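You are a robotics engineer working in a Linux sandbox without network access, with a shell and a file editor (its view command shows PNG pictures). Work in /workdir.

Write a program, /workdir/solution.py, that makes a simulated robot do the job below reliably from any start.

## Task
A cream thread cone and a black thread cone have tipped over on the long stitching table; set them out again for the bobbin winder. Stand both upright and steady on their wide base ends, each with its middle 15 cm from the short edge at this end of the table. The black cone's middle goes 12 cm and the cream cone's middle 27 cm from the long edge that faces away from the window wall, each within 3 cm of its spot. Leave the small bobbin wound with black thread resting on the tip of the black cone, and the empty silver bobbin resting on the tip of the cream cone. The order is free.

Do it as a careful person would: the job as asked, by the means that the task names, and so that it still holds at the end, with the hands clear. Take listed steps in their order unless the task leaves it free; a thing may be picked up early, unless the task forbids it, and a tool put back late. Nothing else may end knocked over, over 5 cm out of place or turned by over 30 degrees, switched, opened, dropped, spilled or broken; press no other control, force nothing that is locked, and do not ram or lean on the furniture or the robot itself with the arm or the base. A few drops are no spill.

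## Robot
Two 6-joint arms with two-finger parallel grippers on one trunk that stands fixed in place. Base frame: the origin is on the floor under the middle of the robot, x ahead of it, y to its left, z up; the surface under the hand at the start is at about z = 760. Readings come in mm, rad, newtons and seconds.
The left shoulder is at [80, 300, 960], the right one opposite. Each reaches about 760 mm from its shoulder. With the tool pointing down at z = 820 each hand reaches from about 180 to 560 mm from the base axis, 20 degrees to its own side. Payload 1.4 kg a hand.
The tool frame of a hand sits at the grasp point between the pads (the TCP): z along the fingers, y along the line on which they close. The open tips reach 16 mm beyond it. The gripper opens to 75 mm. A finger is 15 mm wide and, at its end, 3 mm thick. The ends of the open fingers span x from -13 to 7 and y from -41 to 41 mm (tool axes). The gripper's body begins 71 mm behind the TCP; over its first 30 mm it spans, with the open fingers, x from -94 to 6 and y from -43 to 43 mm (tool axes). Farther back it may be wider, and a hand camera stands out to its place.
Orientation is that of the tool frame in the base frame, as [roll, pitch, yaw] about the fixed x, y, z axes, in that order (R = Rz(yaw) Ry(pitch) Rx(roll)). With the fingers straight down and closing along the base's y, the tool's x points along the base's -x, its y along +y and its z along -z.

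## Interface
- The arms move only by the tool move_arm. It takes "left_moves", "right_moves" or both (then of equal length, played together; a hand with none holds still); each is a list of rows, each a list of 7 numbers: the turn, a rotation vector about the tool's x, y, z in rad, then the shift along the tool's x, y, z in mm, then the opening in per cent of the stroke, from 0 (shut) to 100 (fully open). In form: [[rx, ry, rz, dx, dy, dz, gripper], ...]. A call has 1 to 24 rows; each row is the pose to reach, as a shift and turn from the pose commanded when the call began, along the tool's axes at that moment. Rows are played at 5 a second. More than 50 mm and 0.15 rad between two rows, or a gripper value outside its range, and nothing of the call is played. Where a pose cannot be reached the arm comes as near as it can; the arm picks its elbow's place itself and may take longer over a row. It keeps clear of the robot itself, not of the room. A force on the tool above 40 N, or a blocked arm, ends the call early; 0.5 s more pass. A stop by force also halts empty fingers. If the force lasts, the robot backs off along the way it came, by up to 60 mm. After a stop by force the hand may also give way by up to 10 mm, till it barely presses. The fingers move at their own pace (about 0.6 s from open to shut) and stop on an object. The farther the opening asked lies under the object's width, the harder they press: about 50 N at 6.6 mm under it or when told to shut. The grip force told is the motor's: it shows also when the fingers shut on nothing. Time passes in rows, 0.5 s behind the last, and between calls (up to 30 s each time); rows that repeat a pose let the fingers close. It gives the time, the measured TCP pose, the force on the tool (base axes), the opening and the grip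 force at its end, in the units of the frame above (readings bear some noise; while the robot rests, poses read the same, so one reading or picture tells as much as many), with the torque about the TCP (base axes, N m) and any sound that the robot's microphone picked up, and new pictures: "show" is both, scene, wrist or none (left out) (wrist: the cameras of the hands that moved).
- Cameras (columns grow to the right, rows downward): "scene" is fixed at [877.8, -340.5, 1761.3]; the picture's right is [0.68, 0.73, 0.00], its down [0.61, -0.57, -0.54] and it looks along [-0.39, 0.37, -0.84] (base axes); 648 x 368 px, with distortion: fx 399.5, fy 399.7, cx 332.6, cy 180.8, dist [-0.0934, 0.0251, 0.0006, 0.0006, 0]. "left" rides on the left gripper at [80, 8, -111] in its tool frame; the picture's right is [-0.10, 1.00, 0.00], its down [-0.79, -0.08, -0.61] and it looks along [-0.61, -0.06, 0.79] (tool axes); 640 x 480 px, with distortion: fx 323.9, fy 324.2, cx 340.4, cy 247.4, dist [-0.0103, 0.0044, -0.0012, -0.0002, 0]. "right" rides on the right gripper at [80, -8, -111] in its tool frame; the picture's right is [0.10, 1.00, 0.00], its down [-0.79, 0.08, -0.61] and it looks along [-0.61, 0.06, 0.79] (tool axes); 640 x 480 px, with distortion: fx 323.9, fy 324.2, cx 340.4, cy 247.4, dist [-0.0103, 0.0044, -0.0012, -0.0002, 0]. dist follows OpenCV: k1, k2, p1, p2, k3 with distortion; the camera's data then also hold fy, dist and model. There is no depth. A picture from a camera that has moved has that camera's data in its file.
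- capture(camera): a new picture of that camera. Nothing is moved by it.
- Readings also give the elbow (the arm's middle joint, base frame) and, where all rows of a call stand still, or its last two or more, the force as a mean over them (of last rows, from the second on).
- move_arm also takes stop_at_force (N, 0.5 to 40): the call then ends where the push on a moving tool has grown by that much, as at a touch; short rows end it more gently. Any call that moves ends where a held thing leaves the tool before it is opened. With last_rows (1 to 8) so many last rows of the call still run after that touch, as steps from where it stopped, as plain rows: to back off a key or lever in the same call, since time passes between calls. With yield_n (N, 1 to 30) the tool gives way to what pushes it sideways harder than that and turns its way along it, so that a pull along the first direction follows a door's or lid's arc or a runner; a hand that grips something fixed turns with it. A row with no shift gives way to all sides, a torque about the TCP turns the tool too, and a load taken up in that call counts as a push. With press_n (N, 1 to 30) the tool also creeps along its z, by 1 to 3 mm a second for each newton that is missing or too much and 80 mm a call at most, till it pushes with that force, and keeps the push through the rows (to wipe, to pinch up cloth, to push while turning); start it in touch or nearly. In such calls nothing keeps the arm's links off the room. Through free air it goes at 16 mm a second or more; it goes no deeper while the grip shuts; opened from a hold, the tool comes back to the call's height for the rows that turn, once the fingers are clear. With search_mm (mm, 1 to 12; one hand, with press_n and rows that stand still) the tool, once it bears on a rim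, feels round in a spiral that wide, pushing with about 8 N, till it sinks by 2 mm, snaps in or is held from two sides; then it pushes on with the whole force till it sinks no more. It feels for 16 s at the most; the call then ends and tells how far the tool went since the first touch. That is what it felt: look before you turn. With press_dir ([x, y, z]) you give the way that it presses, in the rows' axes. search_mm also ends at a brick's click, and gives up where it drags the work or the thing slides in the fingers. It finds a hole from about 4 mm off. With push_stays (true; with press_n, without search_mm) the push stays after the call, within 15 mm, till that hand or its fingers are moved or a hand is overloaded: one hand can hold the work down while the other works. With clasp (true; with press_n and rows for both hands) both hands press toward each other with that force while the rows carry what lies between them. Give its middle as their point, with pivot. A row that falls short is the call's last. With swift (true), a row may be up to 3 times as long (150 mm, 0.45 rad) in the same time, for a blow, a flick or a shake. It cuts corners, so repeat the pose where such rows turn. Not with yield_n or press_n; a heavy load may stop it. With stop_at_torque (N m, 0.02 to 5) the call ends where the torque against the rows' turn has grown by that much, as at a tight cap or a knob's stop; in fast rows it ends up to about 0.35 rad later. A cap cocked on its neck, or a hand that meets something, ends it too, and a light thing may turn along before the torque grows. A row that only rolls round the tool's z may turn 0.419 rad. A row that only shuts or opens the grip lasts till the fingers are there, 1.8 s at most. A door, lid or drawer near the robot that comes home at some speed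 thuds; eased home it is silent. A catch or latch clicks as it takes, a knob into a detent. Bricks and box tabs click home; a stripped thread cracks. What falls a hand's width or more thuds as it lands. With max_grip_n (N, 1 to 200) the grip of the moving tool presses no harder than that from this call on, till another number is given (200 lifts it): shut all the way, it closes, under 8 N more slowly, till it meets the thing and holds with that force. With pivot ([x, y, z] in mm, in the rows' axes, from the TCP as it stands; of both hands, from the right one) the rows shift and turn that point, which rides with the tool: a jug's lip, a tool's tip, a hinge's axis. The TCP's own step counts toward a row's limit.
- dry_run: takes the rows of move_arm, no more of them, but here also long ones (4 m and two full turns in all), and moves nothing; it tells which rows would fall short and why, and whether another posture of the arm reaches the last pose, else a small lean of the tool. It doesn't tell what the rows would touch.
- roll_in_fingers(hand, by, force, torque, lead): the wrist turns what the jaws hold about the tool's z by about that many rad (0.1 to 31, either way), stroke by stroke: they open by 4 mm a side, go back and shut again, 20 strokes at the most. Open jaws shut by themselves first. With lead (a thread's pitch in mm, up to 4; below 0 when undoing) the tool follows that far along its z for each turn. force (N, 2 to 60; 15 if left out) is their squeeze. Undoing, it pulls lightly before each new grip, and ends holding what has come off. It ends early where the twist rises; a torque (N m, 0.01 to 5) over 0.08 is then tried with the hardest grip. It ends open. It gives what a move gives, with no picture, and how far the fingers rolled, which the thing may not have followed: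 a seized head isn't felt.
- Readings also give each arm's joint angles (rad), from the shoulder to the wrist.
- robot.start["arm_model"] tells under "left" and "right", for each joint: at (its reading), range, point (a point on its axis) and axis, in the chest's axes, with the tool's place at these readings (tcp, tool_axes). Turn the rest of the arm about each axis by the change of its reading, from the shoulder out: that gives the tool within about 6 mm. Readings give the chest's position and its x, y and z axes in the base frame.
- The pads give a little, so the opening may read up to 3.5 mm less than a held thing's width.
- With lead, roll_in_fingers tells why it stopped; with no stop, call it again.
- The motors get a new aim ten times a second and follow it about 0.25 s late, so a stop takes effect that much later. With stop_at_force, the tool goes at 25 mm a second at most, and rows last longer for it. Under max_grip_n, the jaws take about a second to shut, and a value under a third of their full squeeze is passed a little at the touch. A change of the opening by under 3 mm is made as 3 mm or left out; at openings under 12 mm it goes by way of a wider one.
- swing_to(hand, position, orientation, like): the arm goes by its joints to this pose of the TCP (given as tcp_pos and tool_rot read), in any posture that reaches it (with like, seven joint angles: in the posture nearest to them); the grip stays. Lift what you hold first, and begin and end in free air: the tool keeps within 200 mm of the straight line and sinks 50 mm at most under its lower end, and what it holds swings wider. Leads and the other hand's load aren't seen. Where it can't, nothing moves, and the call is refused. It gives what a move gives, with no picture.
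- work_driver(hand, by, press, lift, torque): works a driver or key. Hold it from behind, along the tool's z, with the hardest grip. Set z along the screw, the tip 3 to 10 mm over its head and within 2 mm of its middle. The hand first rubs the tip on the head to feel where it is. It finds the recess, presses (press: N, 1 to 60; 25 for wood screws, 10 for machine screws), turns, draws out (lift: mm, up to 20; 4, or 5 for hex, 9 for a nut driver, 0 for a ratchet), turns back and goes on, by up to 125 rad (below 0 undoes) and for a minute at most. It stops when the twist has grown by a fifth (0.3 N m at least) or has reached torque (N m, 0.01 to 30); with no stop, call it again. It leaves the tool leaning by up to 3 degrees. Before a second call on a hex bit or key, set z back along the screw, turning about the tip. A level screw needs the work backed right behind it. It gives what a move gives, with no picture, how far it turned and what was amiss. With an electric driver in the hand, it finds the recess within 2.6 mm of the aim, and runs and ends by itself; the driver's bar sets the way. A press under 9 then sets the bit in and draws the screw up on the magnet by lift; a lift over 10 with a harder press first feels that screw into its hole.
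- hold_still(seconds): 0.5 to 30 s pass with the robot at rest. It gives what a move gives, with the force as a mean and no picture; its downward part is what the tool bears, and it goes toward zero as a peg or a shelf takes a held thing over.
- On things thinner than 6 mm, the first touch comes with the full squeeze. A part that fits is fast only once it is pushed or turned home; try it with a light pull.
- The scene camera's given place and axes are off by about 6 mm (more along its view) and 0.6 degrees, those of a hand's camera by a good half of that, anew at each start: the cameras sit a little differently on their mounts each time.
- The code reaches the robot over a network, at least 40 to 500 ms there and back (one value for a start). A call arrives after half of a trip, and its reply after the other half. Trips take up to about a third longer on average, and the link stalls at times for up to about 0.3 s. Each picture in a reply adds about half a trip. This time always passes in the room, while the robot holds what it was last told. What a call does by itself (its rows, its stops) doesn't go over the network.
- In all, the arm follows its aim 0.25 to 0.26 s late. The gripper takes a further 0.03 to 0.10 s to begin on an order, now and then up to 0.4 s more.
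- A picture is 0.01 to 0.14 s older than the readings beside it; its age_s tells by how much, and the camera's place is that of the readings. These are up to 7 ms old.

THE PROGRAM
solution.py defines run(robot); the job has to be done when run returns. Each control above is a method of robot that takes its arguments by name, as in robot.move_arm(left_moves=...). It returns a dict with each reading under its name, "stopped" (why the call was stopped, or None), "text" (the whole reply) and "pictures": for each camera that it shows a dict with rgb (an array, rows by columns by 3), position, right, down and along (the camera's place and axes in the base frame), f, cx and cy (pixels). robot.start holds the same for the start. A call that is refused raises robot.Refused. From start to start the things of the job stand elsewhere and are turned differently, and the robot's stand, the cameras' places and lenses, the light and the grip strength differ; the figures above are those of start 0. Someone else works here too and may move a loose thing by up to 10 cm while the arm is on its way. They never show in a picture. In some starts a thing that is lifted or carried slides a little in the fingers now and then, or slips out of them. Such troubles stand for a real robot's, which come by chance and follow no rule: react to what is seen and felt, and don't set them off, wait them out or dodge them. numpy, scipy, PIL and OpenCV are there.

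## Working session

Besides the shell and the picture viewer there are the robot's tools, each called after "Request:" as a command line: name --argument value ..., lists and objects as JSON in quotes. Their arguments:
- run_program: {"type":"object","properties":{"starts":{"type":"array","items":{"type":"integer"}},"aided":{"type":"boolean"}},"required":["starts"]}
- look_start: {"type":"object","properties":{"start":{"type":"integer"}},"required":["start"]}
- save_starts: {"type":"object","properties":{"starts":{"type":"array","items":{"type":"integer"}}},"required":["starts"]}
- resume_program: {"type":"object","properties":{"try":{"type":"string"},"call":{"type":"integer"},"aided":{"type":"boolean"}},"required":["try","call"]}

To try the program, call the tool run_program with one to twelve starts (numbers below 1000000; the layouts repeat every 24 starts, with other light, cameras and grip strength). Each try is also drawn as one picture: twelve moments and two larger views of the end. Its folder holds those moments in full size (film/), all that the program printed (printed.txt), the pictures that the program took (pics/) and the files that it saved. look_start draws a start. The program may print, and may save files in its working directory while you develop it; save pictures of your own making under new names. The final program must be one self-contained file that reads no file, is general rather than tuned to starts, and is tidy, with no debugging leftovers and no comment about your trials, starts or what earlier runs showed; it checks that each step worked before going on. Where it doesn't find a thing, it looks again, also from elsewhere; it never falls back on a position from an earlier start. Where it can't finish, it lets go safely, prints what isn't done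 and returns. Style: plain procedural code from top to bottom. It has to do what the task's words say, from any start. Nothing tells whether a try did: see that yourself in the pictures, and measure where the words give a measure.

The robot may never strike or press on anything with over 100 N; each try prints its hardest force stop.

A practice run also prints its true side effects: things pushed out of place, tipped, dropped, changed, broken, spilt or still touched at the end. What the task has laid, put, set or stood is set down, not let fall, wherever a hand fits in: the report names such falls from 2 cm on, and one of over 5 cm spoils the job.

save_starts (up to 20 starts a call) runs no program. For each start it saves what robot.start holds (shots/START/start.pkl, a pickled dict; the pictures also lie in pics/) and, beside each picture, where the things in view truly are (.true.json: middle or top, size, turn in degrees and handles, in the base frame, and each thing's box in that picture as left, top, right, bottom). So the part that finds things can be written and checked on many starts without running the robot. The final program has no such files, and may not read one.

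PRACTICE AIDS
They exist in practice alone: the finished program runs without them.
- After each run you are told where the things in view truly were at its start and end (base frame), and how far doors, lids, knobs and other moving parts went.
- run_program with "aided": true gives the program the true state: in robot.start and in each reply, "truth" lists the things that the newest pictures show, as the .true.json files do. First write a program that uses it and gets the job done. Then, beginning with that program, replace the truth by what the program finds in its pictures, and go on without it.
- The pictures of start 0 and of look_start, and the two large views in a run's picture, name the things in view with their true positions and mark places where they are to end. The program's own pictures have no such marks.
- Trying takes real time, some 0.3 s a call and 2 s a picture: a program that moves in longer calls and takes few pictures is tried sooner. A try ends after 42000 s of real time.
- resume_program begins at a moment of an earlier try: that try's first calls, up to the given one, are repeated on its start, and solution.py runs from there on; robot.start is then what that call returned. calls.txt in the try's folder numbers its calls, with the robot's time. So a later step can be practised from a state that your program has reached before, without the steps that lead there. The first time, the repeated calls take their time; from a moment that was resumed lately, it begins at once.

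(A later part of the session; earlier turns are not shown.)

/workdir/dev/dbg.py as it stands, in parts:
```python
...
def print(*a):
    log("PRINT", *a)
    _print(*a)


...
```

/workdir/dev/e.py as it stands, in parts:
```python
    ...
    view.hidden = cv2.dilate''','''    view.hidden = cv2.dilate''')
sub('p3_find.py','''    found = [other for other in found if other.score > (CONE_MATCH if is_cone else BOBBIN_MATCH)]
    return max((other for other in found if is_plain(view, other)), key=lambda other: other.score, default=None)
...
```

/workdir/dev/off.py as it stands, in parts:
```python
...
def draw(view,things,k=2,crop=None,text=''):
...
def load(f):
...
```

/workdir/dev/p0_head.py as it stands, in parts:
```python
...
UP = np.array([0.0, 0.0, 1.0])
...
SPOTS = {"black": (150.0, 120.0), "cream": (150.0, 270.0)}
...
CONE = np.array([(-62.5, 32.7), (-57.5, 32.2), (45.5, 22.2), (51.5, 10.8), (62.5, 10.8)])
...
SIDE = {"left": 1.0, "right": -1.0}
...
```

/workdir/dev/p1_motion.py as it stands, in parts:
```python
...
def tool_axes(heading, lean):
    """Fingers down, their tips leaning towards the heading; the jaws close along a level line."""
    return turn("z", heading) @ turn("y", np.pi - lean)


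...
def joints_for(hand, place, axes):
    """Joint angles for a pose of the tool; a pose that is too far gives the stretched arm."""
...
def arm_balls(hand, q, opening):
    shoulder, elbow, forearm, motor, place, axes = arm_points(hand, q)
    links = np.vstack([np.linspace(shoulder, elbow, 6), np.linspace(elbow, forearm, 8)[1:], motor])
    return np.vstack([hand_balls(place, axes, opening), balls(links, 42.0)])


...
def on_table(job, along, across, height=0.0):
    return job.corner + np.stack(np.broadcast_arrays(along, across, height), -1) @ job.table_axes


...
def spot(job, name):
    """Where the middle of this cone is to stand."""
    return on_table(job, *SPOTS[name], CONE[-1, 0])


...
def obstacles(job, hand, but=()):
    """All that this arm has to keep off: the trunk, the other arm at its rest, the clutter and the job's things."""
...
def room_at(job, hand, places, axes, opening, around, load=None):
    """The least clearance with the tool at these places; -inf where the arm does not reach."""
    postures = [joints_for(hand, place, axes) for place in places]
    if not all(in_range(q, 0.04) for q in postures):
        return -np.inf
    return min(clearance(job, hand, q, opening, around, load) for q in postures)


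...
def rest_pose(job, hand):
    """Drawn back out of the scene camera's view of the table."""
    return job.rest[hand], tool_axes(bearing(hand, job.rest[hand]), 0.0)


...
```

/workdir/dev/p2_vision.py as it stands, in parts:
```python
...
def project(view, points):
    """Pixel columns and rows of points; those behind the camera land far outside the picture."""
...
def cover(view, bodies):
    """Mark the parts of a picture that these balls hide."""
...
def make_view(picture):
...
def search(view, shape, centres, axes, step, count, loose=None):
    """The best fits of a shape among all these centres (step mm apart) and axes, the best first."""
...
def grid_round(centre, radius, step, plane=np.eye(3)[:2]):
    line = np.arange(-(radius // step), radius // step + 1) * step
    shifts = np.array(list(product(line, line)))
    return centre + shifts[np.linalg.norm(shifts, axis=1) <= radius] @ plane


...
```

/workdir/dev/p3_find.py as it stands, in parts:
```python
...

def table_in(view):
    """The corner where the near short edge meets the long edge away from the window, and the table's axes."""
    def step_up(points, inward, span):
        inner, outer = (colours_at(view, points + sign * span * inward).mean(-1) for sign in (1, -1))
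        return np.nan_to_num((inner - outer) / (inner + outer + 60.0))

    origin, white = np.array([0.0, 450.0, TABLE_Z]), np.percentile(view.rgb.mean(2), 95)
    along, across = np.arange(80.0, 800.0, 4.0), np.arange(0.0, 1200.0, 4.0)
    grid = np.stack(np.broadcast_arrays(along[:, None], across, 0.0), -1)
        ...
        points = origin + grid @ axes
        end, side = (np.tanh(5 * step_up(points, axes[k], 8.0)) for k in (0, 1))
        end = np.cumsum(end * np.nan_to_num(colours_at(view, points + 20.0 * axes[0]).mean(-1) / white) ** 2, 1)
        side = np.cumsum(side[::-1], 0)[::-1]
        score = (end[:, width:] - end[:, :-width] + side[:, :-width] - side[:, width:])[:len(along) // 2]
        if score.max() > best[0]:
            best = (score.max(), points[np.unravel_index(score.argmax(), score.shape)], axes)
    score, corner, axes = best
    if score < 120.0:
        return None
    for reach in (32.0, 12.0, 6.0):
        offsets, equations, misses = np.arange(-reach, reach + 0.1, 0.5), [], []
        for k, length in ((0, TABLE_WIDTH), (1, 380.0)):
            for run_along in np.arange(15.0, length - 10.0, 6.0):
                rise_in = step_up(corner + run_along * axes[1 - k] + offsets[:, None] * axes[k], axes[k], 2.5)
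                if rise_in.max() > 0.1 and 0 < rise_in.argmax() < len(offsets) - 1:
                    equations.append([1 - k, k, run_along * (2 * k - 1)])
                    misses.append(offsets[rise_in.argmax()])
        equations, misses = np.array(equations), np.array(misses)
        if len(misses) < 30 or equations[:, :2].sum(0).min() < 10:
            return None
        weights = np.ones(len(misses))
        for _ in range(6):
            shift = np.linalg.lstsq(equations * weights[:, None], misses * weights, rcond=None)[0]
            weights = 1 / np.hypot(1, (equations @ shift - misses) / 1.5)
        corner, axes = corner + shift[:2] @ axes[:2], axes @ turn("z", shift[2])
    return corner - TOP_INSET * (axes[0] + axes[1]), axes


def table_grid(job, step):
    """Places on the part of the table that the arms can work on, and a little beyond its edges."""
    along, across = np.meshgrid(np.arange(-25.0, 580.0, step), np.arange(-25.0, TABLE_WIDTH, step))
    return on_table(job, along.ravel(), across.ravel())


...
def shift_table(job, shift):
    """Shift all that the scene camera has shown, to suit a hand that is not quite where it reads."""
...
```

Request:
run_program --starts '[312,313,314,315,316,317,318,319,320,321,322,323]' --aided false

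```text
start 312: the program ran to its end; ended at 307 s after 229 calls; force stops 0; side effects: none; picture: runs/027_start312/film.png
truly, at the start (base frame, mm): thread cone middle [633.0, -50.0, 787.0], turned -90.0 degrees; thread cone middle [634.0, 65.0, 787.0], turned -90.0 degrees; empty bobbin middle [517.0, -350.0, 766.0], turned -13.0 degrees; bobbin middle [395.0, -58.0, 765.0], turned 120.0 degrees
truly, at the end (base frame, mm): thread cone middle [398.0, -128.0, 822.0], turned -139.0 degrees; thread cone middle [415.0, 38.0, 822.0], turned -14.0 degrees; empty bobbin middle [398.0, -127.0, 891.0], turned -101.0 degrees; bobbin middle [415.0, 39.0, 890.0], turned 80.0 degrees

start 313: the program ran to its end; ended at 359 s after 230 calls; force stops 0; side effects: none; picture: runs/027_start313/film.png
truly, at the start (base frame, mm): thread cone middle [633.0, 0.0, 787.0], turned -90.0 degrees; thread cone middle [634.0, 115.0, 787.0], turned -90.0 degrees; empty bobbin middle [658.0, -236.0, 766.0], turned -26.0 degrees; bobbin middle [583.0, 73.0, 765.0], turned 96.0 degrees
truly, at the end (base frame, mm): thread cone middle [400.0, -77.0, 822.0], turned -131.0 degrees; thread cone middle [396.0, 76.0, 822.0], turned -20.0 degrees; empty bobbin middle [401.0, -77.0, 891.0], turned -5.0 degrees; bobbin middle [396.0, 72.0, 890.0], turned 78.0 degrees

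start 314: the program ran to its end; ended at 358 s after 276 calls; force stops 0; side effects: none; picture: runs/027_start314/film.png
truly, at the start (base frame, mm): thread cone middle [633.0, -50.0, 787.0], turned -90.0 degrees; thread cone middle [634.0, 65.0, 787.0], turned -90.0 degrees; empty bobbin middle [290.0, -307.0, 766.0], turned -96.0 degrees; bobbin middle [330.0, -45.0, 765.0], turned -3.0 degrees; thread cone middle [657.0, -290.0, 822.0], turned 29.0 degrees; thread cone middle [737.0, -290.0, 822.0], turned 12.0 degrees
truly, at the end (base frame, mm): thread cone middle [402.0, -125.0, 822.0], turned -137.0 degrees; thread cone middle [416.0, 39.0, 822.0], turned -16.0 degrees; empty bobbin middle [403.0, -126.0, 891.0], turned -122.0 degrees; bobbin middle [415.0, 39.0, 890.0], turned 23.0 degrees; thread cone middle [657.0, -290.0, 822.0], turned 29.0 degrees
Setback: the right arm stopped: stopped in row 8 (right hand): the held thing left the tool; the commanded pose is now the measured one.
Setback: the right arm stopped: out of reach.

start 315: the program ran to its end; ended at 360 s after 217 calls; force stops 0; side effects: none; picture: runs/027_start315/film.png
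truly, at the start (base frame, mm): thread cone middle [633.0, -50.0, 787.0], turned -90.0 degrees; thread cone middle [634.0, 65.0, 787.0], turned -90.0 degrees; empty bobbin middle [519.0, -267.0, 766.0], turned -122.0 degrees; bobbin middle [280.0, 125.0, 765.0], turned -97.0 degrees; thread cone middle [744.0, -290.0, 822.0], turned 29.0 degrees; thread cone middle [824.0, -290.0, 822.0], turned 12.0 degrees
truly, at the end (base frame, mm): thread cone middle [400.0, -115.0, 822.0], turned -124.0 degrees; thread cone middle [395.0, 39.0, 822.0], turned -5.0 degrees; empty bobbin middle [401.0, -112.0, 891.0], turned -136.0 degrees; bobbin middle [395.0, 40.0, 890.0], turned -164.0 degrees
Setback: the left arm stopped: stopped in row 8 (left hand): the held thing left the tool; the commanded pose is now the measured one.

start 316: the program ran to its end; ended at 363 s after 236 calls; force stops 0; side effects: none; picture: runs/027_start316/film.png
truly, at the start (base frame, mm): thread cone middle [633.0, -50.0, 787.0], turned -90.0 degrees; thread cone middle [634.0, 65.0, 787.0], turned -90.0 degrees; empty bobbin middle [629.0, -115.0, 766.0], turned -167.0 degrees; bobbin middle [607.0, 28.0, 765.0], turned -9.0 degrees
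truly, at the end (base frame, mm): thread cone middle [415.0, -130.0, 822.0], turned -134.0 degrees; thread cone middle [391.0, 38.0, 822.0], turned 8.0 degrees; empty bobbin middle [416.0, -128.0, 891.0], turned 177.0 degrees; bobbin middle [389.0, 38.0, 890.0], turned 10.0 degrees
Setback: the left arm stopped: stopped in row 10 (left hand): the held thing left the tool; the commanded pose is now the measured one.
While drawing back: there is no free place for the black cone.
Setback: the black cone is not where it was.

start 317: the program ran to its end; ended at 19 s after 8 calls; force stops 0; side effects: none; picture: runs/027_start317/film.png
truly, at the start (base frame, mm): thread cone middle [633.0, -50.0, 787.0], turned -90.0 degrees; thread cone middle [629.0, 69.0, 787.0], turned -91.0 degrees; empty bobbin middle [672.0, -270.0, 766.0], turned -121.0 degrees; bobbin middle [398.0, -40.0, 765.0], turned -146.0 degrees
truly, at the end (base frame, mm): thread cone middle [633.0, -50.0, 787.0], turned -90.0 degrees; thread cone middle [629.0, 69.0, 787.0], turned -91.0 degrees; empty bobbin middle [672.0, -270.0, 766.0], turned -121.0 degrees; bobbin middle [398.0, -40.0, 765.0], turned -146.0 degrees
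Not done: the table is not to be seen, so nothing was moved.

start 318: the program ran to its end; ended at 486 s after 325 calls; force stops 0; side effects: none; picture: runs/027_start318/film.png
truly, at the start (base frame, mm): thread cone middle [633.0, -100.0, 787.0], turned -90.0 degrees; thread cone middle [634.0, 15.0, 787.0], turned -90.0 degrees; empty bobbin middle [579.0, -157.0, 766.0], turned 174.0 degrees; bobbin middle [404.0, -97.0, 765.0], turned -66.0 degrees; thread cone middle [817.0, -340.0, 822.0], turned 29.0 degrees
truly, at the end (base frame, mm): thread cone middle [392.0, -173.0, 822.0], turned -130.0 degrees; thread cone middle [399.0, -12.0, 822.0], turned -23.0 degrees; empty bobbin middle [394.0, -172.0, 891.0], turned 151.0 degrees; bobbin middle [398.0, -10.0, 890.0], turned -98.0 degrees
Setback: the right arm stopped: stopped in row 8 (right hand): the held thing left the tool; the commanded pose is now the measured one.
Setback: the wound bobbin is not where it was.
Setback: the cream cone stands 23 mm off its spot.
Setback: the cream cone stands 23 mm off its spot.

start 319: the program ran to its end; ended at 423 s after 267 calls; force stops 0; side effects: none; picture: runs/027_start319/film.png
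truly, at the start (base frame, mm): thread cone middle [633.0, -50.0, 787.0], turned -90.0 degrees; thread cone middle [634.0, 65.0, 787.0], turned -90.0 degrees; empty bobbin middle [477.0, -228.0, 766.0], turned 137.0 degrees; bobbin middle [423.0, 106.0, 765.0], turned -146.0 degrees; thread cone middle [703.0, -290.0, 822.0], turned 29.0 degrees; thread cone middle [783.0, -290.0, 822.0], turned 12.0 degrees
truly, at the end (base frame, mm): thread cone middle [394.0, -121.0, 822.0], turned -112.0 degrees; thread cone middle [408.0, 32.0, 822.0], turned -15.0 degrees; empty bobbin middle [397.0, -121.0, 891.0], turned 122.0 degrees; bobbin middle [408.0, 32.0, 890.0], turned -141.0 degrees
Setback: the right arm stopped: stopped in row 8 (right hand): the held thing left the tool; the commanded pose is now the measured one.
Setback: the right arm stopped: stopped in row 9 (right hand): the held thing left the tool; the commanded pose is now the measured one.

start 320: the program ran to its end; ended at 333 s after 239 calls; force stops 0; side effects: none; picture: runs/027_start320/film.png
truly, at the start (base frame, mm): thread cone middle [633.0, 0.0, 787.0], turned -90.0 degrees; thread cone middle [634.0, 115.0, 787.0], turned -90.0 degrees; empty bobbin middle [406.0, -239.0, 766.0], turned 70.0 degrees; bobbin middle [319.0, -9.0, 765.0], turned 68.0 degrees; thread cone middle [670.0, -240.0, 822.0], turned 29.0 degrees; thread cone middle [750.0, -240.0, 822.0], turned 12.0 degrees
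truly, at the end (base frame, mm): thread cone middle [403.0, -79.0, 822.0], turned -130.0 degrees; thread cone middle [406.0, 76.0, 822.0], turned -17.0 degrees; empty bobbin middle [406.0, -80.0, 891.0], turned 62.0 degrees; bobbin middle [408.0, 77.0, 890.0], turned 5.0 degrees; thread cone middle [670.0, -240.0, 822.0], turned 29.0 degrees
Setback: the right arm stopped: stopped in row 8 (right hand): the held thing left the tool; the commanded pose is now the measured one.

start 321: the program ran to its end; ended at 601 s after 408 calls; force stops 0; side effects: none; picture: runs/027_start321/film.png
truly, at the start (base frame, mm): thread cone middle [621.0, -9.0, 786.0], turned 124.0 degrees; thread cone middle [634.0, 67.0, 786.0], turned -90.0 degrees; empty bobbin middle [682.0, -76.0, 766.0], turned -52.0 degrees; bobbin middle [531.0, -12.0, 765.0], turned -51.0 degrees
truly, at the end (base frame, mm): thread cone middle [350.0, -181.0, 822.0], turned -54.0 degrees; thread cone middle [355.0, -16.0, 822.0], turned -61.0 degrees; empty bobbin middle [354.0, -180.0, 891.0], turned -55.0 degrees; bobbin middle [358.0, -14.0, 890.0], turned -108.0 degrees
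Setback: the right arm stopped: stopped in row 15 (right hand): the held thing left the tool; the commanded pose is now the measured one.
Setback: the cream cone stands 21 mm off its spot.
Setback: the cream cone stands 35 mm off its spot.
Setback: the cream cone stands 59 mm off its spot.
Setback: the fingers missed the empty bobbin.
Setback: the black cone stands 103 mm off its spot.

start 322: the program ran to its end; ended at 268 s after 203 calls; force stops 0; side effects: none; picture: runs/027_start322/film.png
truly, at the start (base frame, mm): thread cone middle [683.0, 0.0, 787.0], turned -90.0 degrees; thread cone middle [684.0, 115.0, 787.0], turned -90.0 degrees; empty bobbin middle [623.0, -82.0, 766.0], turned -25.0 degrees; bobbin middle [514.0, 167.0, 765.0], turned 100.0 degrees
truly, at the end (base frame, mm): thread cone middle [447.0, -74.0, 822.0], turned -107.0 degrees; thread cone middle [443.0, 69.0, 822.0], turned -10.0 degrees; empty bobbin middle [450.0, -71.0, 891.0], turned -58.0 degrees; bobbin middle [444.0, 70.0, 890.0], turned 122.0 degrees
Setback: the wound bobbin is not where it was.

start 323: the program ran to its end; ended at 278 s after 191 calls; force stops 0; side effects: none; picture: runs/027_start323/film.png
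truly, at the start (base frame, mm): thread cone middle [633.0, -100.0, 787.0], turned -90.0 degrees; thread cone middle [634.0, 15.0, 787.0], turned -90.0 degrees; empty bobbin middle [478.0, -255.0, 766.0], turned 98.0 degrees; bobbin middle [273.0, 70.0, 765.0], turned -109.0 degrees; thread cone middle [742.0, -340.0, 822.0], turned 29.0 degrees; thread cone middle [822.0, -340.0, 822.0], turned 12.0 degrees
truly, at the end (base frame, mm): thread cone middle [401.0, -171.0, 822.0], turned -153.0 degrees; thread cone middle [403.0, -16.0, 822.0], turned -19.0 degrees; empty bobbin middle [404.0, -169.0, 891.0], turned 88.0 degrees; bobbin middle [403.0, -17.0, 890.0], turned 179.0 degrees
Setback: the wound bobbin is not where it was.
```

```bash
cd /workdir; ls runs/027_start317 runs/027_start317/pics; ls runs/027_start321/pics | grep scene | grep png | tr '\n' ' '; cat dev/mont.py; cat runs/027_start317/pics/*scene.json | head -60
```

```text
runs/027_start317:
calls.txt
film
film.png
pics
printed.txt
solution.py

runs/027_start317/pics:
000_left.json
000_left.png
000_right.json
000_right.png
000_scene.json
000_scene.png
004_scene.json
004_scene.png
008_scene.json
008_scene.png
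011_scene.json
011_scene.png
000_scene.png 004_scene.png 071_scene.png 079_scene.png 112_scene.png 121_scene.png 146_scene.png 153_scene.png 178_scene.png 185_scene.png 210_scene.png 217_scene.png 397_scene.png 430_scene.png 437_scene.png 445_scene.png 446_scene.png import sys,cv2,numpy as np
def mont(ims,cols,w=None):
    w=w or ims[0].shape[1]
    ims=[cv2.resize(i,(w,int(round(i.shape[0]*w/i.shape[1]))),interpolation=cv2.INTER_AREA if w<i.shape[1] else cv2.INTER_CUBIC) for i in ims]
    h=max(i.shape[0] for i in ims)
    ims=[cv2.copyMakeBorder(i,0,h-i.shape[0],0,0,0) for i in ims]
    while len(ims)%cols: ims.append(ims[0]*0)
    return np.vstack([np.hstack(ims[k:k+cols]) for k in range(0,len(ims),cols)])
if __name__=='__main__':
    # mont.py cols width [crop=x0,y0,x1,y1] files...
    cols,w=int(sys.argv[1]),int(sys.argv[2]);fs=sys.argv[3:];crop=None
    if fs[0].startswith('crop='): crop=list(map(int,fs.pop(0)[5:].split(',')))
    ims=[]
    for f in fs:
        i=cv2.imread(f)
        if crop: i=i[crop[1]:crop[3],crop[0]:crop[2]]
        i=mont([i],1,w)
        cv2.putText(i,f.split('/')[-1][:-4],(5,15),0,0.5,(0,0,255),1);ims.append(i)
    cv2.imwrite('/workdir/pics/m.png',mont(ims,cols))
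{"position": [967.1, -337.9, 1724.5], "right": [0.6002, 0.7999, 0.0], "down": [0.6492, -0.4871, -0.5842], "along": [-0.4672, 0.3506, -0.8116], "f": 368.0, "cx": 332.6, "cy": 180.8, "fy": 368.2, "dist": [-0.0934, 0.0251, 0.0006, 0.0006, 0], "model": "radial", "age_s": 0.075}{"position": [967.1, -337.9, 1724.5], "right": [0.6002, 0.7999, 0.0], "down": [0.6492, -0.4871, -0.5842], "along": [-0.4672, 0.3506, -0.8116], "f": 368.0, "cx": 332.6, "cy": 180.8, "fy": 368.2, "dist": [-0.0934, 0.0251, 0.0006, 0.0006, 0], "model": "radial", "age_s": 0.115}{"position": [967.1, -337.9, 1724.5], "right": [0.6002, 0.7999, 0.0], "down": [0.6492, -0.4871, -0.5842], "along": [-0.4672, 0.3506, -0.8116], "f": 368.0, "cx": 332.6, "cy": 180.8, "fy": 368.2, "dist": [-0.0934, 0.0251, 0.0006, 0.0006, 0], "model": "radial", "age_s": 0.113}{"position": [967.1, -337.9, 1724.5], "right": [0.6002, 0.7999, 0.0], "down": [0.6492, -0.4871, -0.5842], "along": [-0.4672, 0.3506, -0.8116], "f": 368.0, "cx": 332.6, "cy": 180.8, "fy": 368.2, "dist": [-0.0934, 0.0251, 0.0006, 0.0006, 0], "model": "radial", "age_s": 0.089}
```

View /workdir/runs/027_start317/film.png

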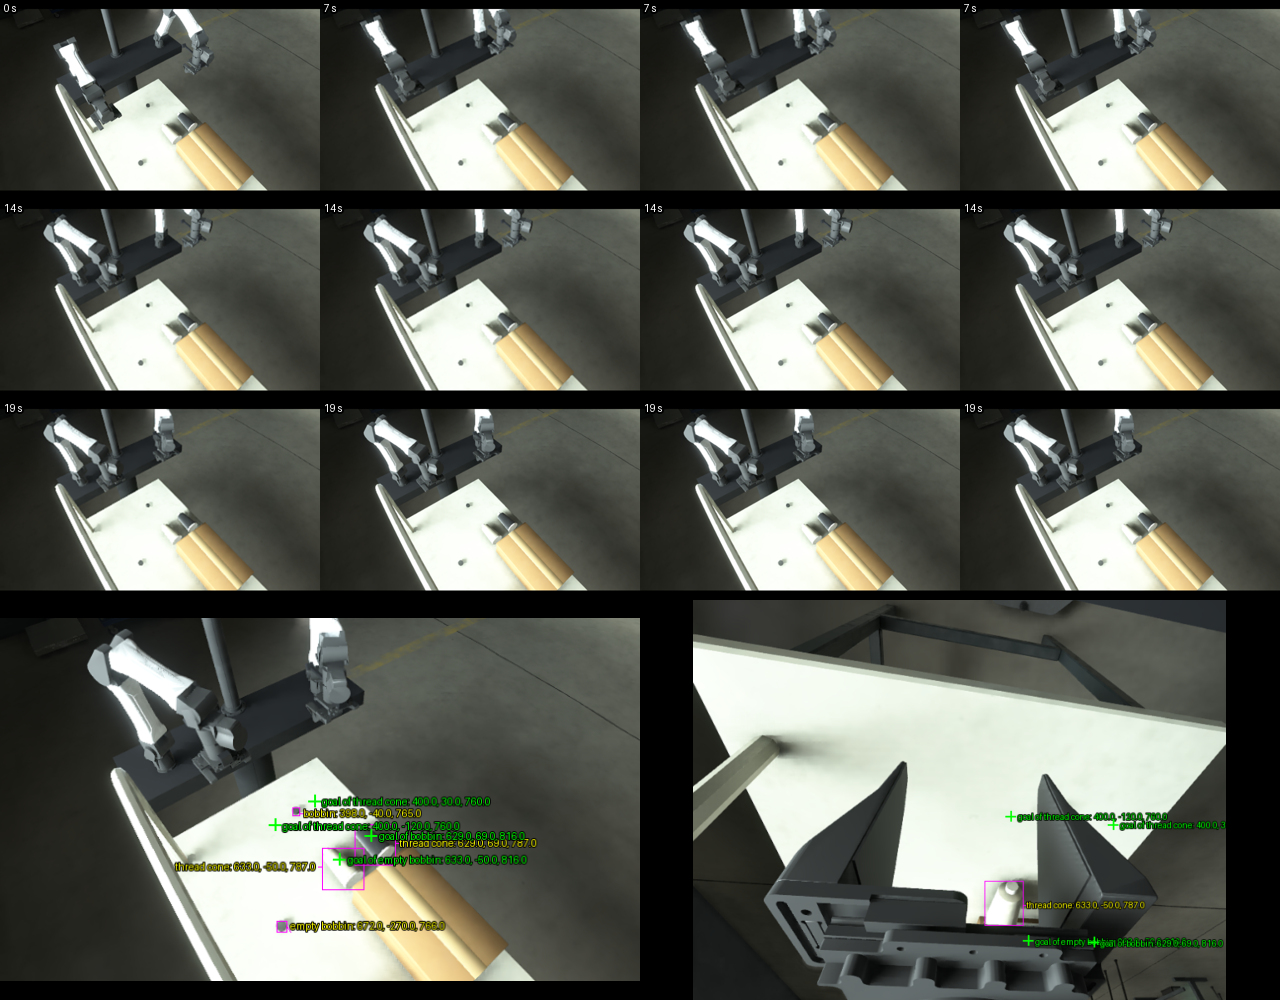

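```bash
cd /workdir/dev; export OMP_NUM_THREADS=1 OPENBLAS_NUM_THREADS=1
cat > t91.py <<'EOF'
from off import *
import inspect
def pic(f):
    p=json.load(open(f[:-4]+'.json'));p['rgb']=cv2.imread(f)[...,::-1].copy();return make_view(p)
src=open('p3_find.py').read()
src=src[src.index('def table_in'):src.index('def table_grid')]
src=src.replace("    if score < 120.0:","    print('coarse',score,corner,np.degrees(axes[0,1]))\n    if score < 120.0:").replace("        if len(misses) < 30","        print(reach,len(misses),equations[:,:2].sum(0))\n        if len(misses) < 30")
exec(src)
if __name__=='__main__':
  for n in ('004','008','011'):
    v=pic(f'/workdir/runs/027_start317/pics/{n}_scene.png');print(table_in(v))
EOF
python3 t91.py
cd /workdir/runs/027_start321/pics; python3 /workdir/dev/mont.py 4 400 crop=130,90,450,330 0[0-9][1-9]_scene.png 1*_scene.png 2*_scene.png 3*_scene.png 4[0-3]*_scene.png 445_scene.png
```

```text
coarse 227.71395560936287 [244. 106. 760.] 0.0
32.0 86 [83.  3.]
None
coarse 228.49335149511694 [244. 106. 760.] 0.0
32.0 85 [83.  2.]
None
coarse 229.82883156727758 [244. 106. 760.] 0.0
32.0 86 [83.  3.]
None
```

View /workdir/pics/m.png

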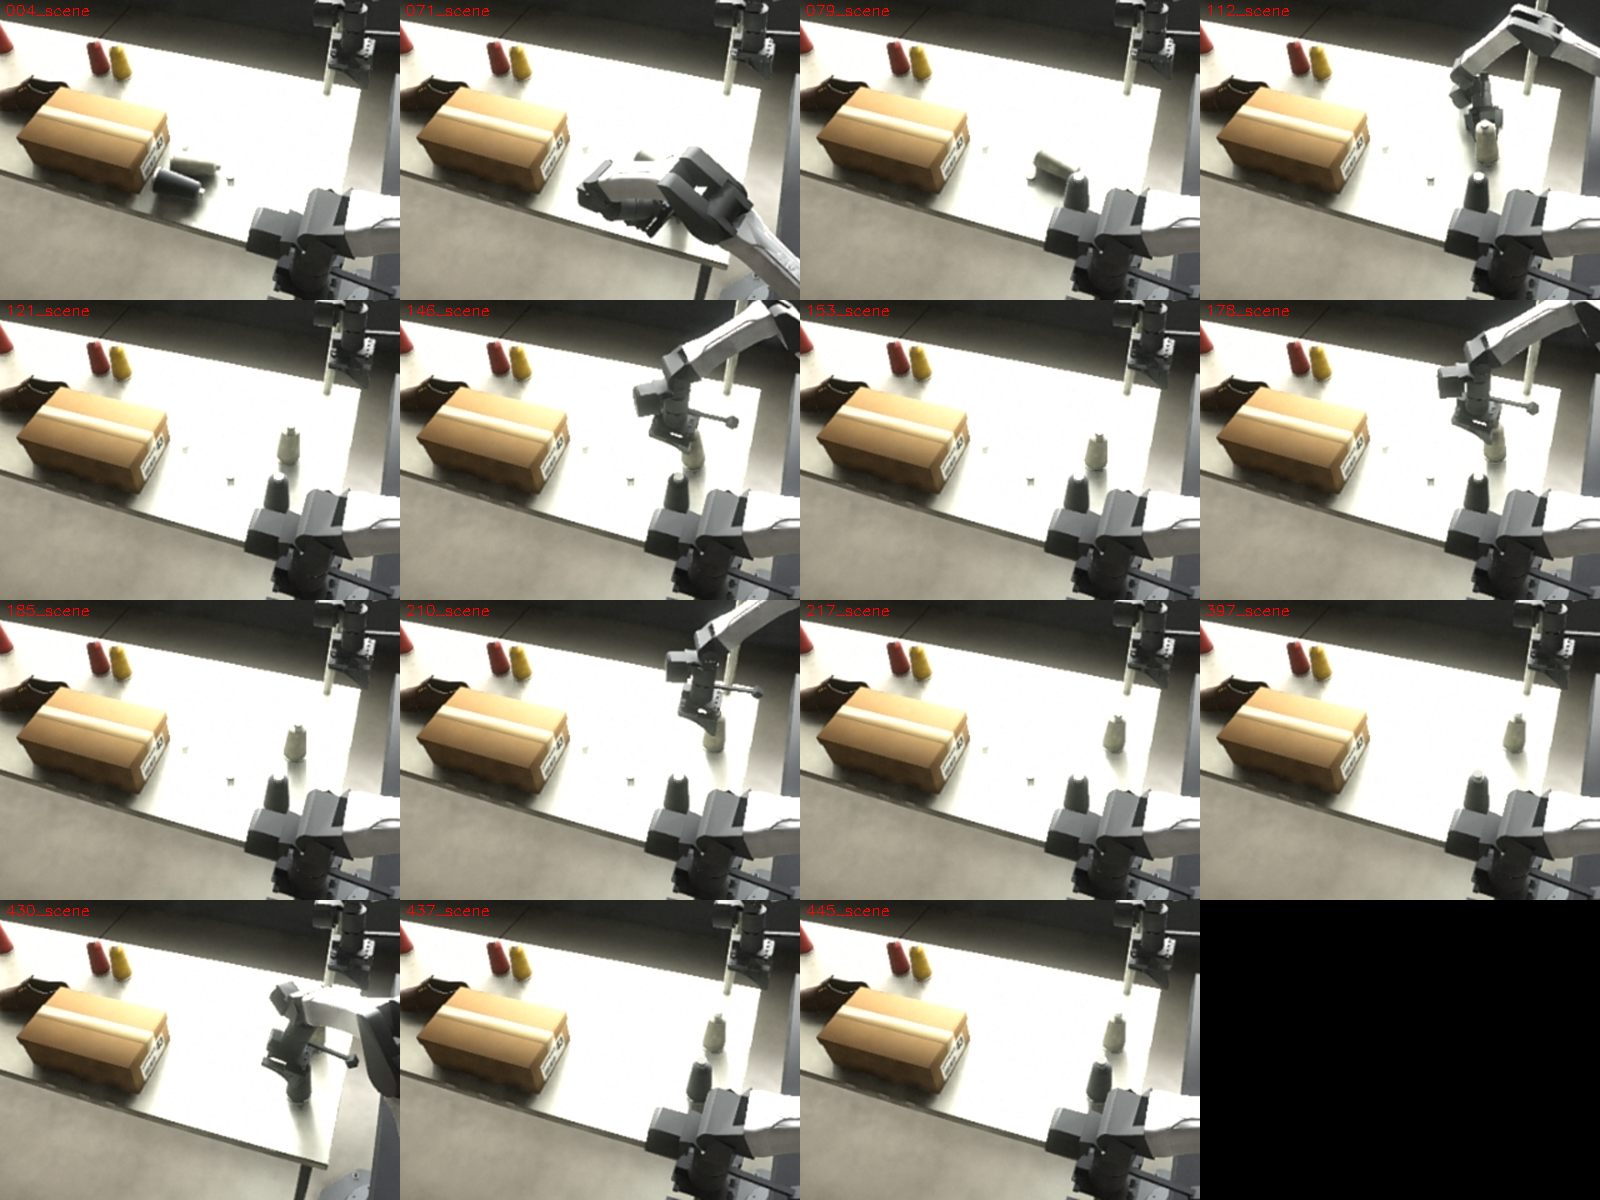

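```bash
cd /workdir/dev; export OMP_NUM_THREADS=1 OPENBLAS_NUM_THREADS=1
cat /workdir/runs/027_start321/pics/004_scene.json; echo; head -20 /workdir/runs/027_start321/calls.txt; ls /workdir/runs/027_start321/pics | head -20
cat > t92.py <<'EOF'
from t91 import *
d='/workdir/runs/027_start321/pics/'
v=pic(d+'004_scene.png')
job=NS(rest={h:np.array([250.,300*SIDE[h],940.]) for h in SIDE})
def arms(v):
    for h in SIDE: cover(v,arm_balls(h,joints_for(h,*rest_pose(job,h)),75.))
    v.hidden = cv2.dilate(v.hidden, np.ones((5, 5), np.uint8))
arms(v)
c,ax=table_in(v);print(c,np.degrees(ax[0,1]))
job.corner,job.table_axes=c,ax
ims=[]
im=draw(v,[],2)
for a,b in (((0,0),(0,600)),((0,0),(900,0)),((0,600),(900,600))):
    P=project(v,np.linspace(on_table(job,*a),on_table(job,*b),40))
    for p in P: cv2.circle(im,tuple(np.round((p+.5)*2-.5).astype(int).tolist()),1,(0,0,255),-1)
cv2.imwrite('/workdir/pics/m.png',im)
for n in ('079','121','153','185','217','397','437'):
    v=pic(d+n+'_scene.png');arms(v)
    for name in SPOTS:
        f=search(v,CONE,grid_round(spot(job,name),90.,3.),[UP],3.,5)
        print(n,name,[(round(t.score,2),(t.centre-spot(job,name))[:2].round()) for t in f[:2]])
EOF
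python3 t92.py
```

```text
{"position": [289.2, 586.5, 1653.4], "right": [-0.9578, -0.2875, 0.0], "down": [-0.2055, 0.6846, -0.6994], "along": [0.201, -0.6698, -0.7148], "f": 338.3, "cx": 332.6, "cy": 180.8, "fy": 338.5, "dist": [-0.0934, 0.0251, 0.0006, 0.0006, 0], "model": "radial", "age_s": 0.071}
1 3.2 s move_arm
2 6.5 s move_arm
3 6.6 s capture
4 11.1 s move_arm
5 11.3 s capture
6 11.5 s capture
7 19.1 s move_arm
8 19.3 s capture
9 19.5 s capture
10 25.6 s move_arm
11 25.7 s capture
12 25.9 s capture
13 33.2 s move_arm
14 33.3 s capture
15 33.6 s capture
16 40.1 s move_arm
17 40.2 s capture
18 40.5 s capture
19 43.7 s move_arm
20 43.9 s capture
000_left.json
000_left.png
000_right.json
000_right.png
000_scene.json
000_scene.png
004_scene.json
004_scene.png
006_right.json
006_right.png
007_right.json
007_right.png
010_right.json
010_right.png
011_right.json
011_right.png
014_right.json
014_right.png
015_right.json
015_right.png
coarse 216.42062815781392 [248. 142. 760.] 0.0
32.0 70 [44. 26.]
12.0 70 [43. 27.]
6.0 70 [43. 27.]
[247.3 152.8 760. ] -0.3305901209799151
079 black [(np.float64(0.36), array([1., 3.])), (np.float64(0.34), array([  7., -19.]))]
079 cream [(np.float64(0.13), array([39., 56.])), (np.float64(0.08), array([10., 47.]))]
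121 black [(np.float64(0.38), array([0., 3.])), (np.float64(0.27), array([-14., -38.]))]
121 cream [(np.float64(0.33), array([10., -7.])), (np.float64(0.33), array([ 6., 18.]))]
153 black [(np.float64(0.36), array([  4., -20.])), (np.float64(0.34), array([0., 3.]))]
153 cream [(np.float64(0.34), array([-14.,   7.])), (np.float64(0.33), array([-14.,   6.]))]
185 black [(np.float64(0.37), array([  4., -19.])), (np.float64(0.34), array([0., 3.]))]
185 cream [(np.float64(0.33), array([ -4., -25.])), (np.float64(0.28), array([-8.,  2.]))]
217 black [(np.float64(0.37), array([  4., -19.])), (np.float64(0.35), array([0., 4.]))]
217 cream [(np.float64(0.37), array([-48., -67.])), (np.float64(0.38), array([-48., -68.]))]
397 black [(np.float64(0.35), array([-1., 12.])), (np.float64(0.33), array([ 2., -7.]))]
397 cream [(np.float64(0.35), array([-48., -66.])), (np.float64(0.3), array([-50., -40.]))]
437 black [(np.float64(0.36), array([-43., -57.])), (np.float64(0.36), array([-43., -57.]))]
437 cream [(np.float64(0.36), array([-42.,  93.])), (np.float64(0.31), array([-48., -67.]))]
```

View /workdir/pics/m.png

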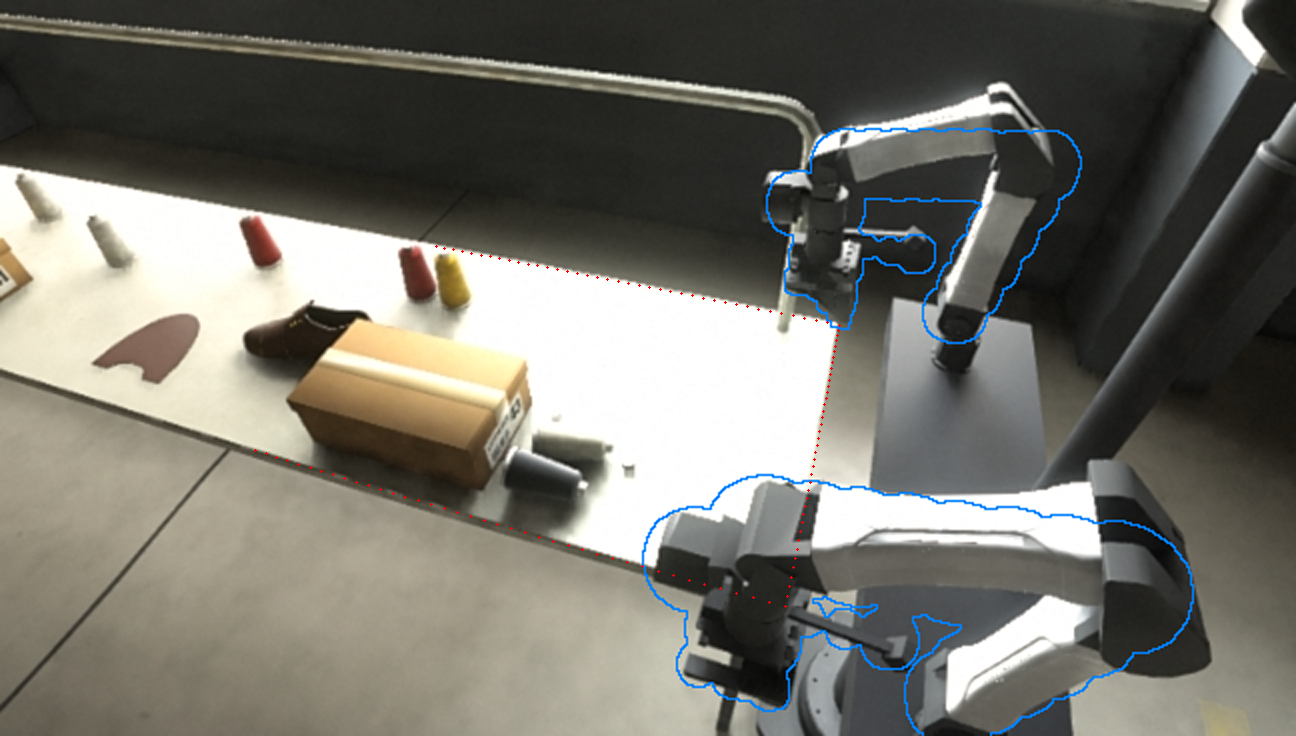

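```bash
cd /workdir/dev; export OMP_NUM_THREADS=1 OPENBLAS_NUM_THREADS=1; cat t54.py | head -50
python3 - <<'EOF'
import json,glob,numpy as np
seen={}
for f in glob.glob('/workdir/runs/*/pics/000_scene.json')+glob.glob('/workdir/shots/*/pics/000_scene.json'):
    s=int(f.split('/')[-3].split('start')[-1].split('_')[0]);p=json.load(open(f));seen[s]=p
P=np.array([[s,*p['position'],p['f']] for s,p in sorted(seen.items())])
print(len(P))
az=np.degrees(np.arctan2(P[:,2]+50,P[:,1]-400))
print(np.histogram(az,bins=np.arange(-180,181,20)))
print([(int(s),int(s)%24,int(a)) for s,a in zip(P[:,0],az) if abs(a)>60][:90])
print(np.percentile(P[:,3],[0,10,50,90,100]),np.percentile(P[:,4],[0,10,50,90,100]))
EOF
ls /workdir/runs/0{18,19,2}*/v*_scene_*.pkl | wc -l; df -h /workdir | tail -1
```

```text
from off import *
if not os.path.exists('scenefits.pkl'):
  n={};R=[]
  for f in sorted(glob.glob('/workdir/runs/01[4-9]_*/v*_scene_align*.pkl')):
    job,v,T=load(f);s=int(f.split('start')[1].split('/')[0])
    off=job.corner-true_corner(s)
    for t in T:
        c=np.array(t['centre'],float)
        if 'cone' in t['name'] and t['tilt']<=2 and c[0]<true_corner(s)[0]+260 and abs(c[2]-822)<4:
            nm='black' if c[1]>true_corner(s)[1]-195 else 'cream'
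            if job.held not in (None,nm): continue
            held=job.held==nm
            bob=[b for b in T if 'bobbin' in b['name'] and np.linalg.norm(np.array(b['centre'])-c-[0,0,68])<12]
            k=(s,nm,held,bool(bob));n[k]=n.get(k,0)+1
            if n[k]>2: continue
            r=search(v,CROWNED_CONE if bob else CONE,grid_round((c+off)*[1,1,0]+[0,0,822.5],70.,3.),[UP],3.,6)
            u=[]
            for x in r:
                if all(np.linalg.norm(x.centre-y.centre)>5 for y in u): u.append(x)
            R.append((f,s,nm,'held' if held else 'crown' if bob else 'free',u,c+off))
  pickle.dump(R,open('scenefits.pkl','wb'))
R=pickle.load(open('scenefits.pkl','rb'))
def crossing(view,cone):
    towards=unit((view.position-cone.centre)*[1,1,0]); across=np.cross(UP,towards)
    ang=np.linspace(-1.0,1.0,9)[:,None,None]
    hs=np.linspace(CONE[1]+[12,-1.2],CONE[2]-[25,-2.4],24)
    P=cone.centre+hs[:,:1]*UP+hs[:,1:]*(np.cos(ang)*towards+np.sin(ang)*across)
    px=project(view,P);d=unit(px[:,-1:]-px[:,:1])
    m=edge_match(sample(view.edges,px),d)*(sample(view.hidden,px)==0)
    return m.max(1).mean()
def foot(view,cone):
    points, pixels, normals, sh = outline_in_picture(view, cone)
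    low = points[:, 2] < cone.centre[2] - 56
    return np.max([edge_match(sample(view.edges, pixels[low]+k*normals[low]), normals[low]) for k in (-.7,0,.7)],0).mean()
for f,s,nm,kind,u,c in R:
    if nm!='cream' or not u: continue
    job,v,T=load(f)
    print(s,f.split('/')[-1][:4],nm,kind,' | '.join(f"{x.score:.2f} f{foot(v,x):.2f} c{crossing(v,x):.2f} {(x.centre-c)[:2].round().astype(int)}" for x in u[:3]),flush=True)
116
(array([ 0,  0,  0,  3,  0,  1, 12, 16, 19, 15, 17, 18,  8,  3,  3,  1,  0,
        0]), array([-180, -160, -140, -120, -100,  -80,  -60,  -40,  -20,    0,   20,
         40,   60,   80,  100,  120,  140,  160,  180]))
[(8, 8, 62), (14, 14, 69), (26, 2, 115), (28, 4, 75), (33, 9, 74), (39, 15, 121), (162, 18, 88), (170, 2, 62), (173, 5, 112), (184, 16, 90), (188, 20, -107), (214, 22, -61), (221, 5, 66), (225, 9, 75), (234, 18, 107), (236, 20, -102), (261, 21, -117), (321, 9, 99), (323, 11, 67)]
[1457.1  1512.5  1653.25 1770.65 1942.4 ] [315.2  362.25 426.55 470.5  470.5 ]
699
/dev/vda        252G  8.6G   73G  11% /
```

```bash
cd /workdir/dev; export OMP_NUM_THREADS=1 OPENBLAS_NUM_THREADS=1
cat > t93.py <<'EOF'
import re,glob,numpy as np
np.set_printoptions(precision=0,suppress=True,linewidth=200)
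def corner(s):
    l=s%24
    return np.array([300 if l==10 else 200 if l==23 else 250, 200 if l in(1,8,14,21,10,23) else 100 if l in (6,11,16,19,22) else 150])
E=[];first=[]
for d in sorted(glob.glob('/workdir/runs/02[12456]_*')):
    s=int(d[-3:]);L=open(d+'/log.txt').read().split('\n');kind='held';out=[];c0=None
    for l in L:
        if 'table_in ->' in l and c0 is None:
            c0=np.array(re.findall(r'-?\d+\.?\d*',l.split('->')[1])[:2],float);first.append(c0-corner(s))
        if 'check_spot ===' in l: kind='free'
        if 'pick_up ===' in l: kind='held'
        if 'LOOK' in l and 'scene' in l: T=[np.array(x.split(','),float) for x in re.findall(r'thread \[([^\]]*)\]',l)]
        m=re.search(r"align_with_scene -> \((True|False).*\{'(\w+)': \(?\[([^\]]*)\]",l)
        if m and T:
            sp=corner(s)+[150,-120 if m[2]=='black' else -270]
            t=min(T,key=lambda t:np.linalg.norm(t[:2]-sp))[:2]-sp
            e=np.array(m[3].replace(',',' ').split(),float)-t
            E.append((s,kind,m[1],m[2],*e))
for kind in ('held','free'):
  for nm in ('black','cream'):
    e=np.array([x[4:] for x in E if x[1]==kind and x[2]=='True' and x[3]==nm]);n=np.linalg.norm(e,axis=1)
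    print(kind,nm,len(e),'unseen',sum(x[1]==kind and x[2]=='False' and x[3]==nm for x in E),'mean',e.mean(0),'sd',e.std(0),'pct',np.percentile(n,[50,80,90,95,100]))
first=np.array(first);print('scene corner error',first.mean(0),first.std(0),np.abs(first).max(0))
print([(x[0],x[1],x[3],round(x[4]),round(x[5])) for x in E if x[2]=='True' and np.hypot(*x[4:])>15])
EOF
python3 t93.py
```

```text
held black 51 unseen 34 mean [-4.  6.] sd [5. 5.] pct [ 7. 13. 14. 15. 18.]
held cream 31 unseen 38 mean [-4.  0.] sd [3. 4.] pct [ 6.  8.  9. 10. 11.]
free black 127 unseen 0 mean [-2.  3.] sd [3. 2.] pct [ 4.  7.  9.  9. 12.]
free cream 113 unseen 9 mean [-1.  2.] sd [3. 4.] pct [ 4.  7.  8.  9. 10.]
scene corner error [ 1. -3.] [11.  9.] [23. 20.]
[(181, 'held', 'black', -11, 12), (185, 'held', 'black', -14, 11)]
```

```bash
cd /workdir/dev; export OMP_NUM_THREADS=1 OPENBLAS_NUM_THREADS=1
cat > t94.py <<'EOF'
from off import *
job,v,T=load(sorted(glob.glob('/workdir/runs/026_start240/v*_scene_*'))[-1])
for cx,cy in ((250,150),(200,200),(300,200),(250,100)):
  d=np.r_[np.array([cx,cy])-job.corner[:2],0];shift_table(job,d)
  for n in SPOTS: job.things[n].centre=spot(job,n)
  for hand in SIDE:
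    around=obstacles(job,hand);out=[]
    for lean in (0,5,10,15,20):
      best=None
      for h in range(520,300,-10):
        axes=tool_axes(0.,np.radians(lean))
        cam=on_table(job,-h*np.tan(np.radians(lean+5)),260.,h)
        place=cam-axes@[80,0,-111.]
        r=room_at(job,hand,[place],axes,75.,around)
        if r>10: best=(lean,h,place.round().astype(int).tolist(),round(r),joints_for(hand,place,axes).round(1)[:3].tolist());break
      out.append(best)
    print(cx,cy,hand);[print('   ',o) for o in out]
EOF
python3 t94.py
```

```text
250 150 left
    None
    None
    None
    None
    None
250 150 right
    (0, 350, [299, -110, 999], 41, [0.6, 0.3, 1.4])
    (5, 360, [276, -110, 1016], 41, [0.7, 0.1, 1.5])
    (10, 370, [249, -110, 1035], 42, [0.8, 0.0, 1.6])
    (15, 370, [221, -110, 1043], 42, [0.9, -0.1, 1.7])
    (20, 360, [195, -110, 1043], 43, [1.0, -0.2, 1.7])
200 200 left
    None
    (5, 320, [233, -60, 976], 43, [-1.1, 0.6, 1.1])
    (10, 320, [212, -60, 985], 44, [-1.1, 0.5, 1.2])
    (15, 330, [186, -60, 1003], 44, [-1.2, 0.4, 1.2])
    (20, 320, [164, -60, 1003], 45, [-1.3, 0.4, 1.3])
200 200 right
    (0, 350, [249, -60, 999], 42, [0.8, 0.2, 1.5])
    (5, 360, [226, -60, 1016], 42, [0.9, 0.1, 1.5])
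    (10, 360, [202, -60, 1025], 43, [1.0, 0.0, 1.6])
    (15, 360, [175, -60, 1033], 44, [1.1, -0.0, 1.6])
    (20, 340, [155, -60, 1023], 44, [1.3, -0.1, 1.7])
300 200 left
    None
    None
    None
    (15, 320, [289, -60, 993], 43, [-1.0, 0.6, 0.9])
    (20, 330, [259, -60, 1013], 43, [-1.1, 0.5, 1.0])
300 200 right
    (0, 320, [352, -60, 969], 41, [0.6, 0.6, 1.1])
    (5, 340, [329, -60, 996], 41, [0.7, 0.4, 1.2])
    (10, 360, [302, -60, 1025], 42, [0.8, 0.3, 1.3])
    (15, 370, [271, -60, 1043], 42, [0.9, 0.2, 1.4])
    (20, 370, [241, -60, 1053], 43, [1.0, 0.1, 1.5])
250 100 left
    None
    None
    None
    None
    None
250 100 right
    (0, 350, [299, -160, 999], 41, [0.5, 0.2, 1.6])
    (5, 370, [274, -160, 1026], 41, [0.5, 0.0, 1.6])
    (10, 370, [249, -160, 1035], 41, [0.6, -0.1, 1.7])
    (15, 370, [221, -160, 1043], 41, [0.7, -0.2, 1.8])
    (20, 360, [195, -160, 1043], 42, [0.9, -0.4, 1.8])
```

Request:
save_starts --starts '[400,401,402,403,404,405,406,407,408,409,410,411,412,413,414,415,416,417,418,419]'

```text
shots/400: start.pkl, pics/000_scene.true.json, pics/000_right.true.json, pics/000_left.true.json
shots/401: start.pkl, pics/000_scene.true.json, pics/000_right.true.json, pics/000_left.true.json
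shots/402: start.pkl, pics/000_scene.true.json, pics/000_right.true.json, pics/000_left.true.json
shots/403: start.pkl, pics/000_scene.true.json, pics/000_right.true.json, pics/000_left.true.json
shots/404: start.pkl, pics/000_scene.true.json, pics/000_right.true.json, pics/000_left.true.json
shots/405: start.pkl, pics/000_scene.true.json, pics/000_right.true.json, pics/000_left.true.json
shots/406: start.pkl, pics/000_scene.true.json, pics/000_right.true.json, pics/000_left.true.json
shots/407: start.pkl, pics/000_scene.true.json, pics/000_right.true.json, pics/000_left.true.json
shots/408: start.pkl, pics/000_scene.true.json, pics/000_right.true.json, pics/000_left.true.json
shots/409: start.pkl, pics/000_scene.true.json, pics/000_right.true.json, pics/000_left.true.json
shots/410: start.pkl, pics/000_scene.true.json, pics/000_right.true.json, pics/000_left.true.json
shots/411: start.pkl, pics/000_scene.true.json, pics/000_right.true.json, pics/000_left.true.json
shots/412: start.pkl, pics/000_scene.true.json, pics/000_right.true.json, pics/000_left.true.json
shots/413: start.pkl, pics/000_scene.true.json, pics/000_right.true.json, pics/000_left.true.json
shots/414: start.pkl, pics/000_scene.true.json, pics/000_right.true.json, pics/000_left.true.json
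shots/415: start.pkl, pics/000_scene.true.json, pics/000_right.true.json, pics/000_left.true.json
shots/416: start.pkl, pics/000_scene.true.json, pics/000_right.true.json, pics/000_left.true.json
shots/417: start.pkl, pics/000_scene.true.json, pics/000_right.true.json, pics/000_left.true.json
shots/418: start.pkl, pics/000_scene.true.json, pics/000_right.true.json, pics/000_left.true.json
shots/419: start.pkl, pics/000_scene.true.json, pics/000_right.true.json, pics/000_left.true.json
```

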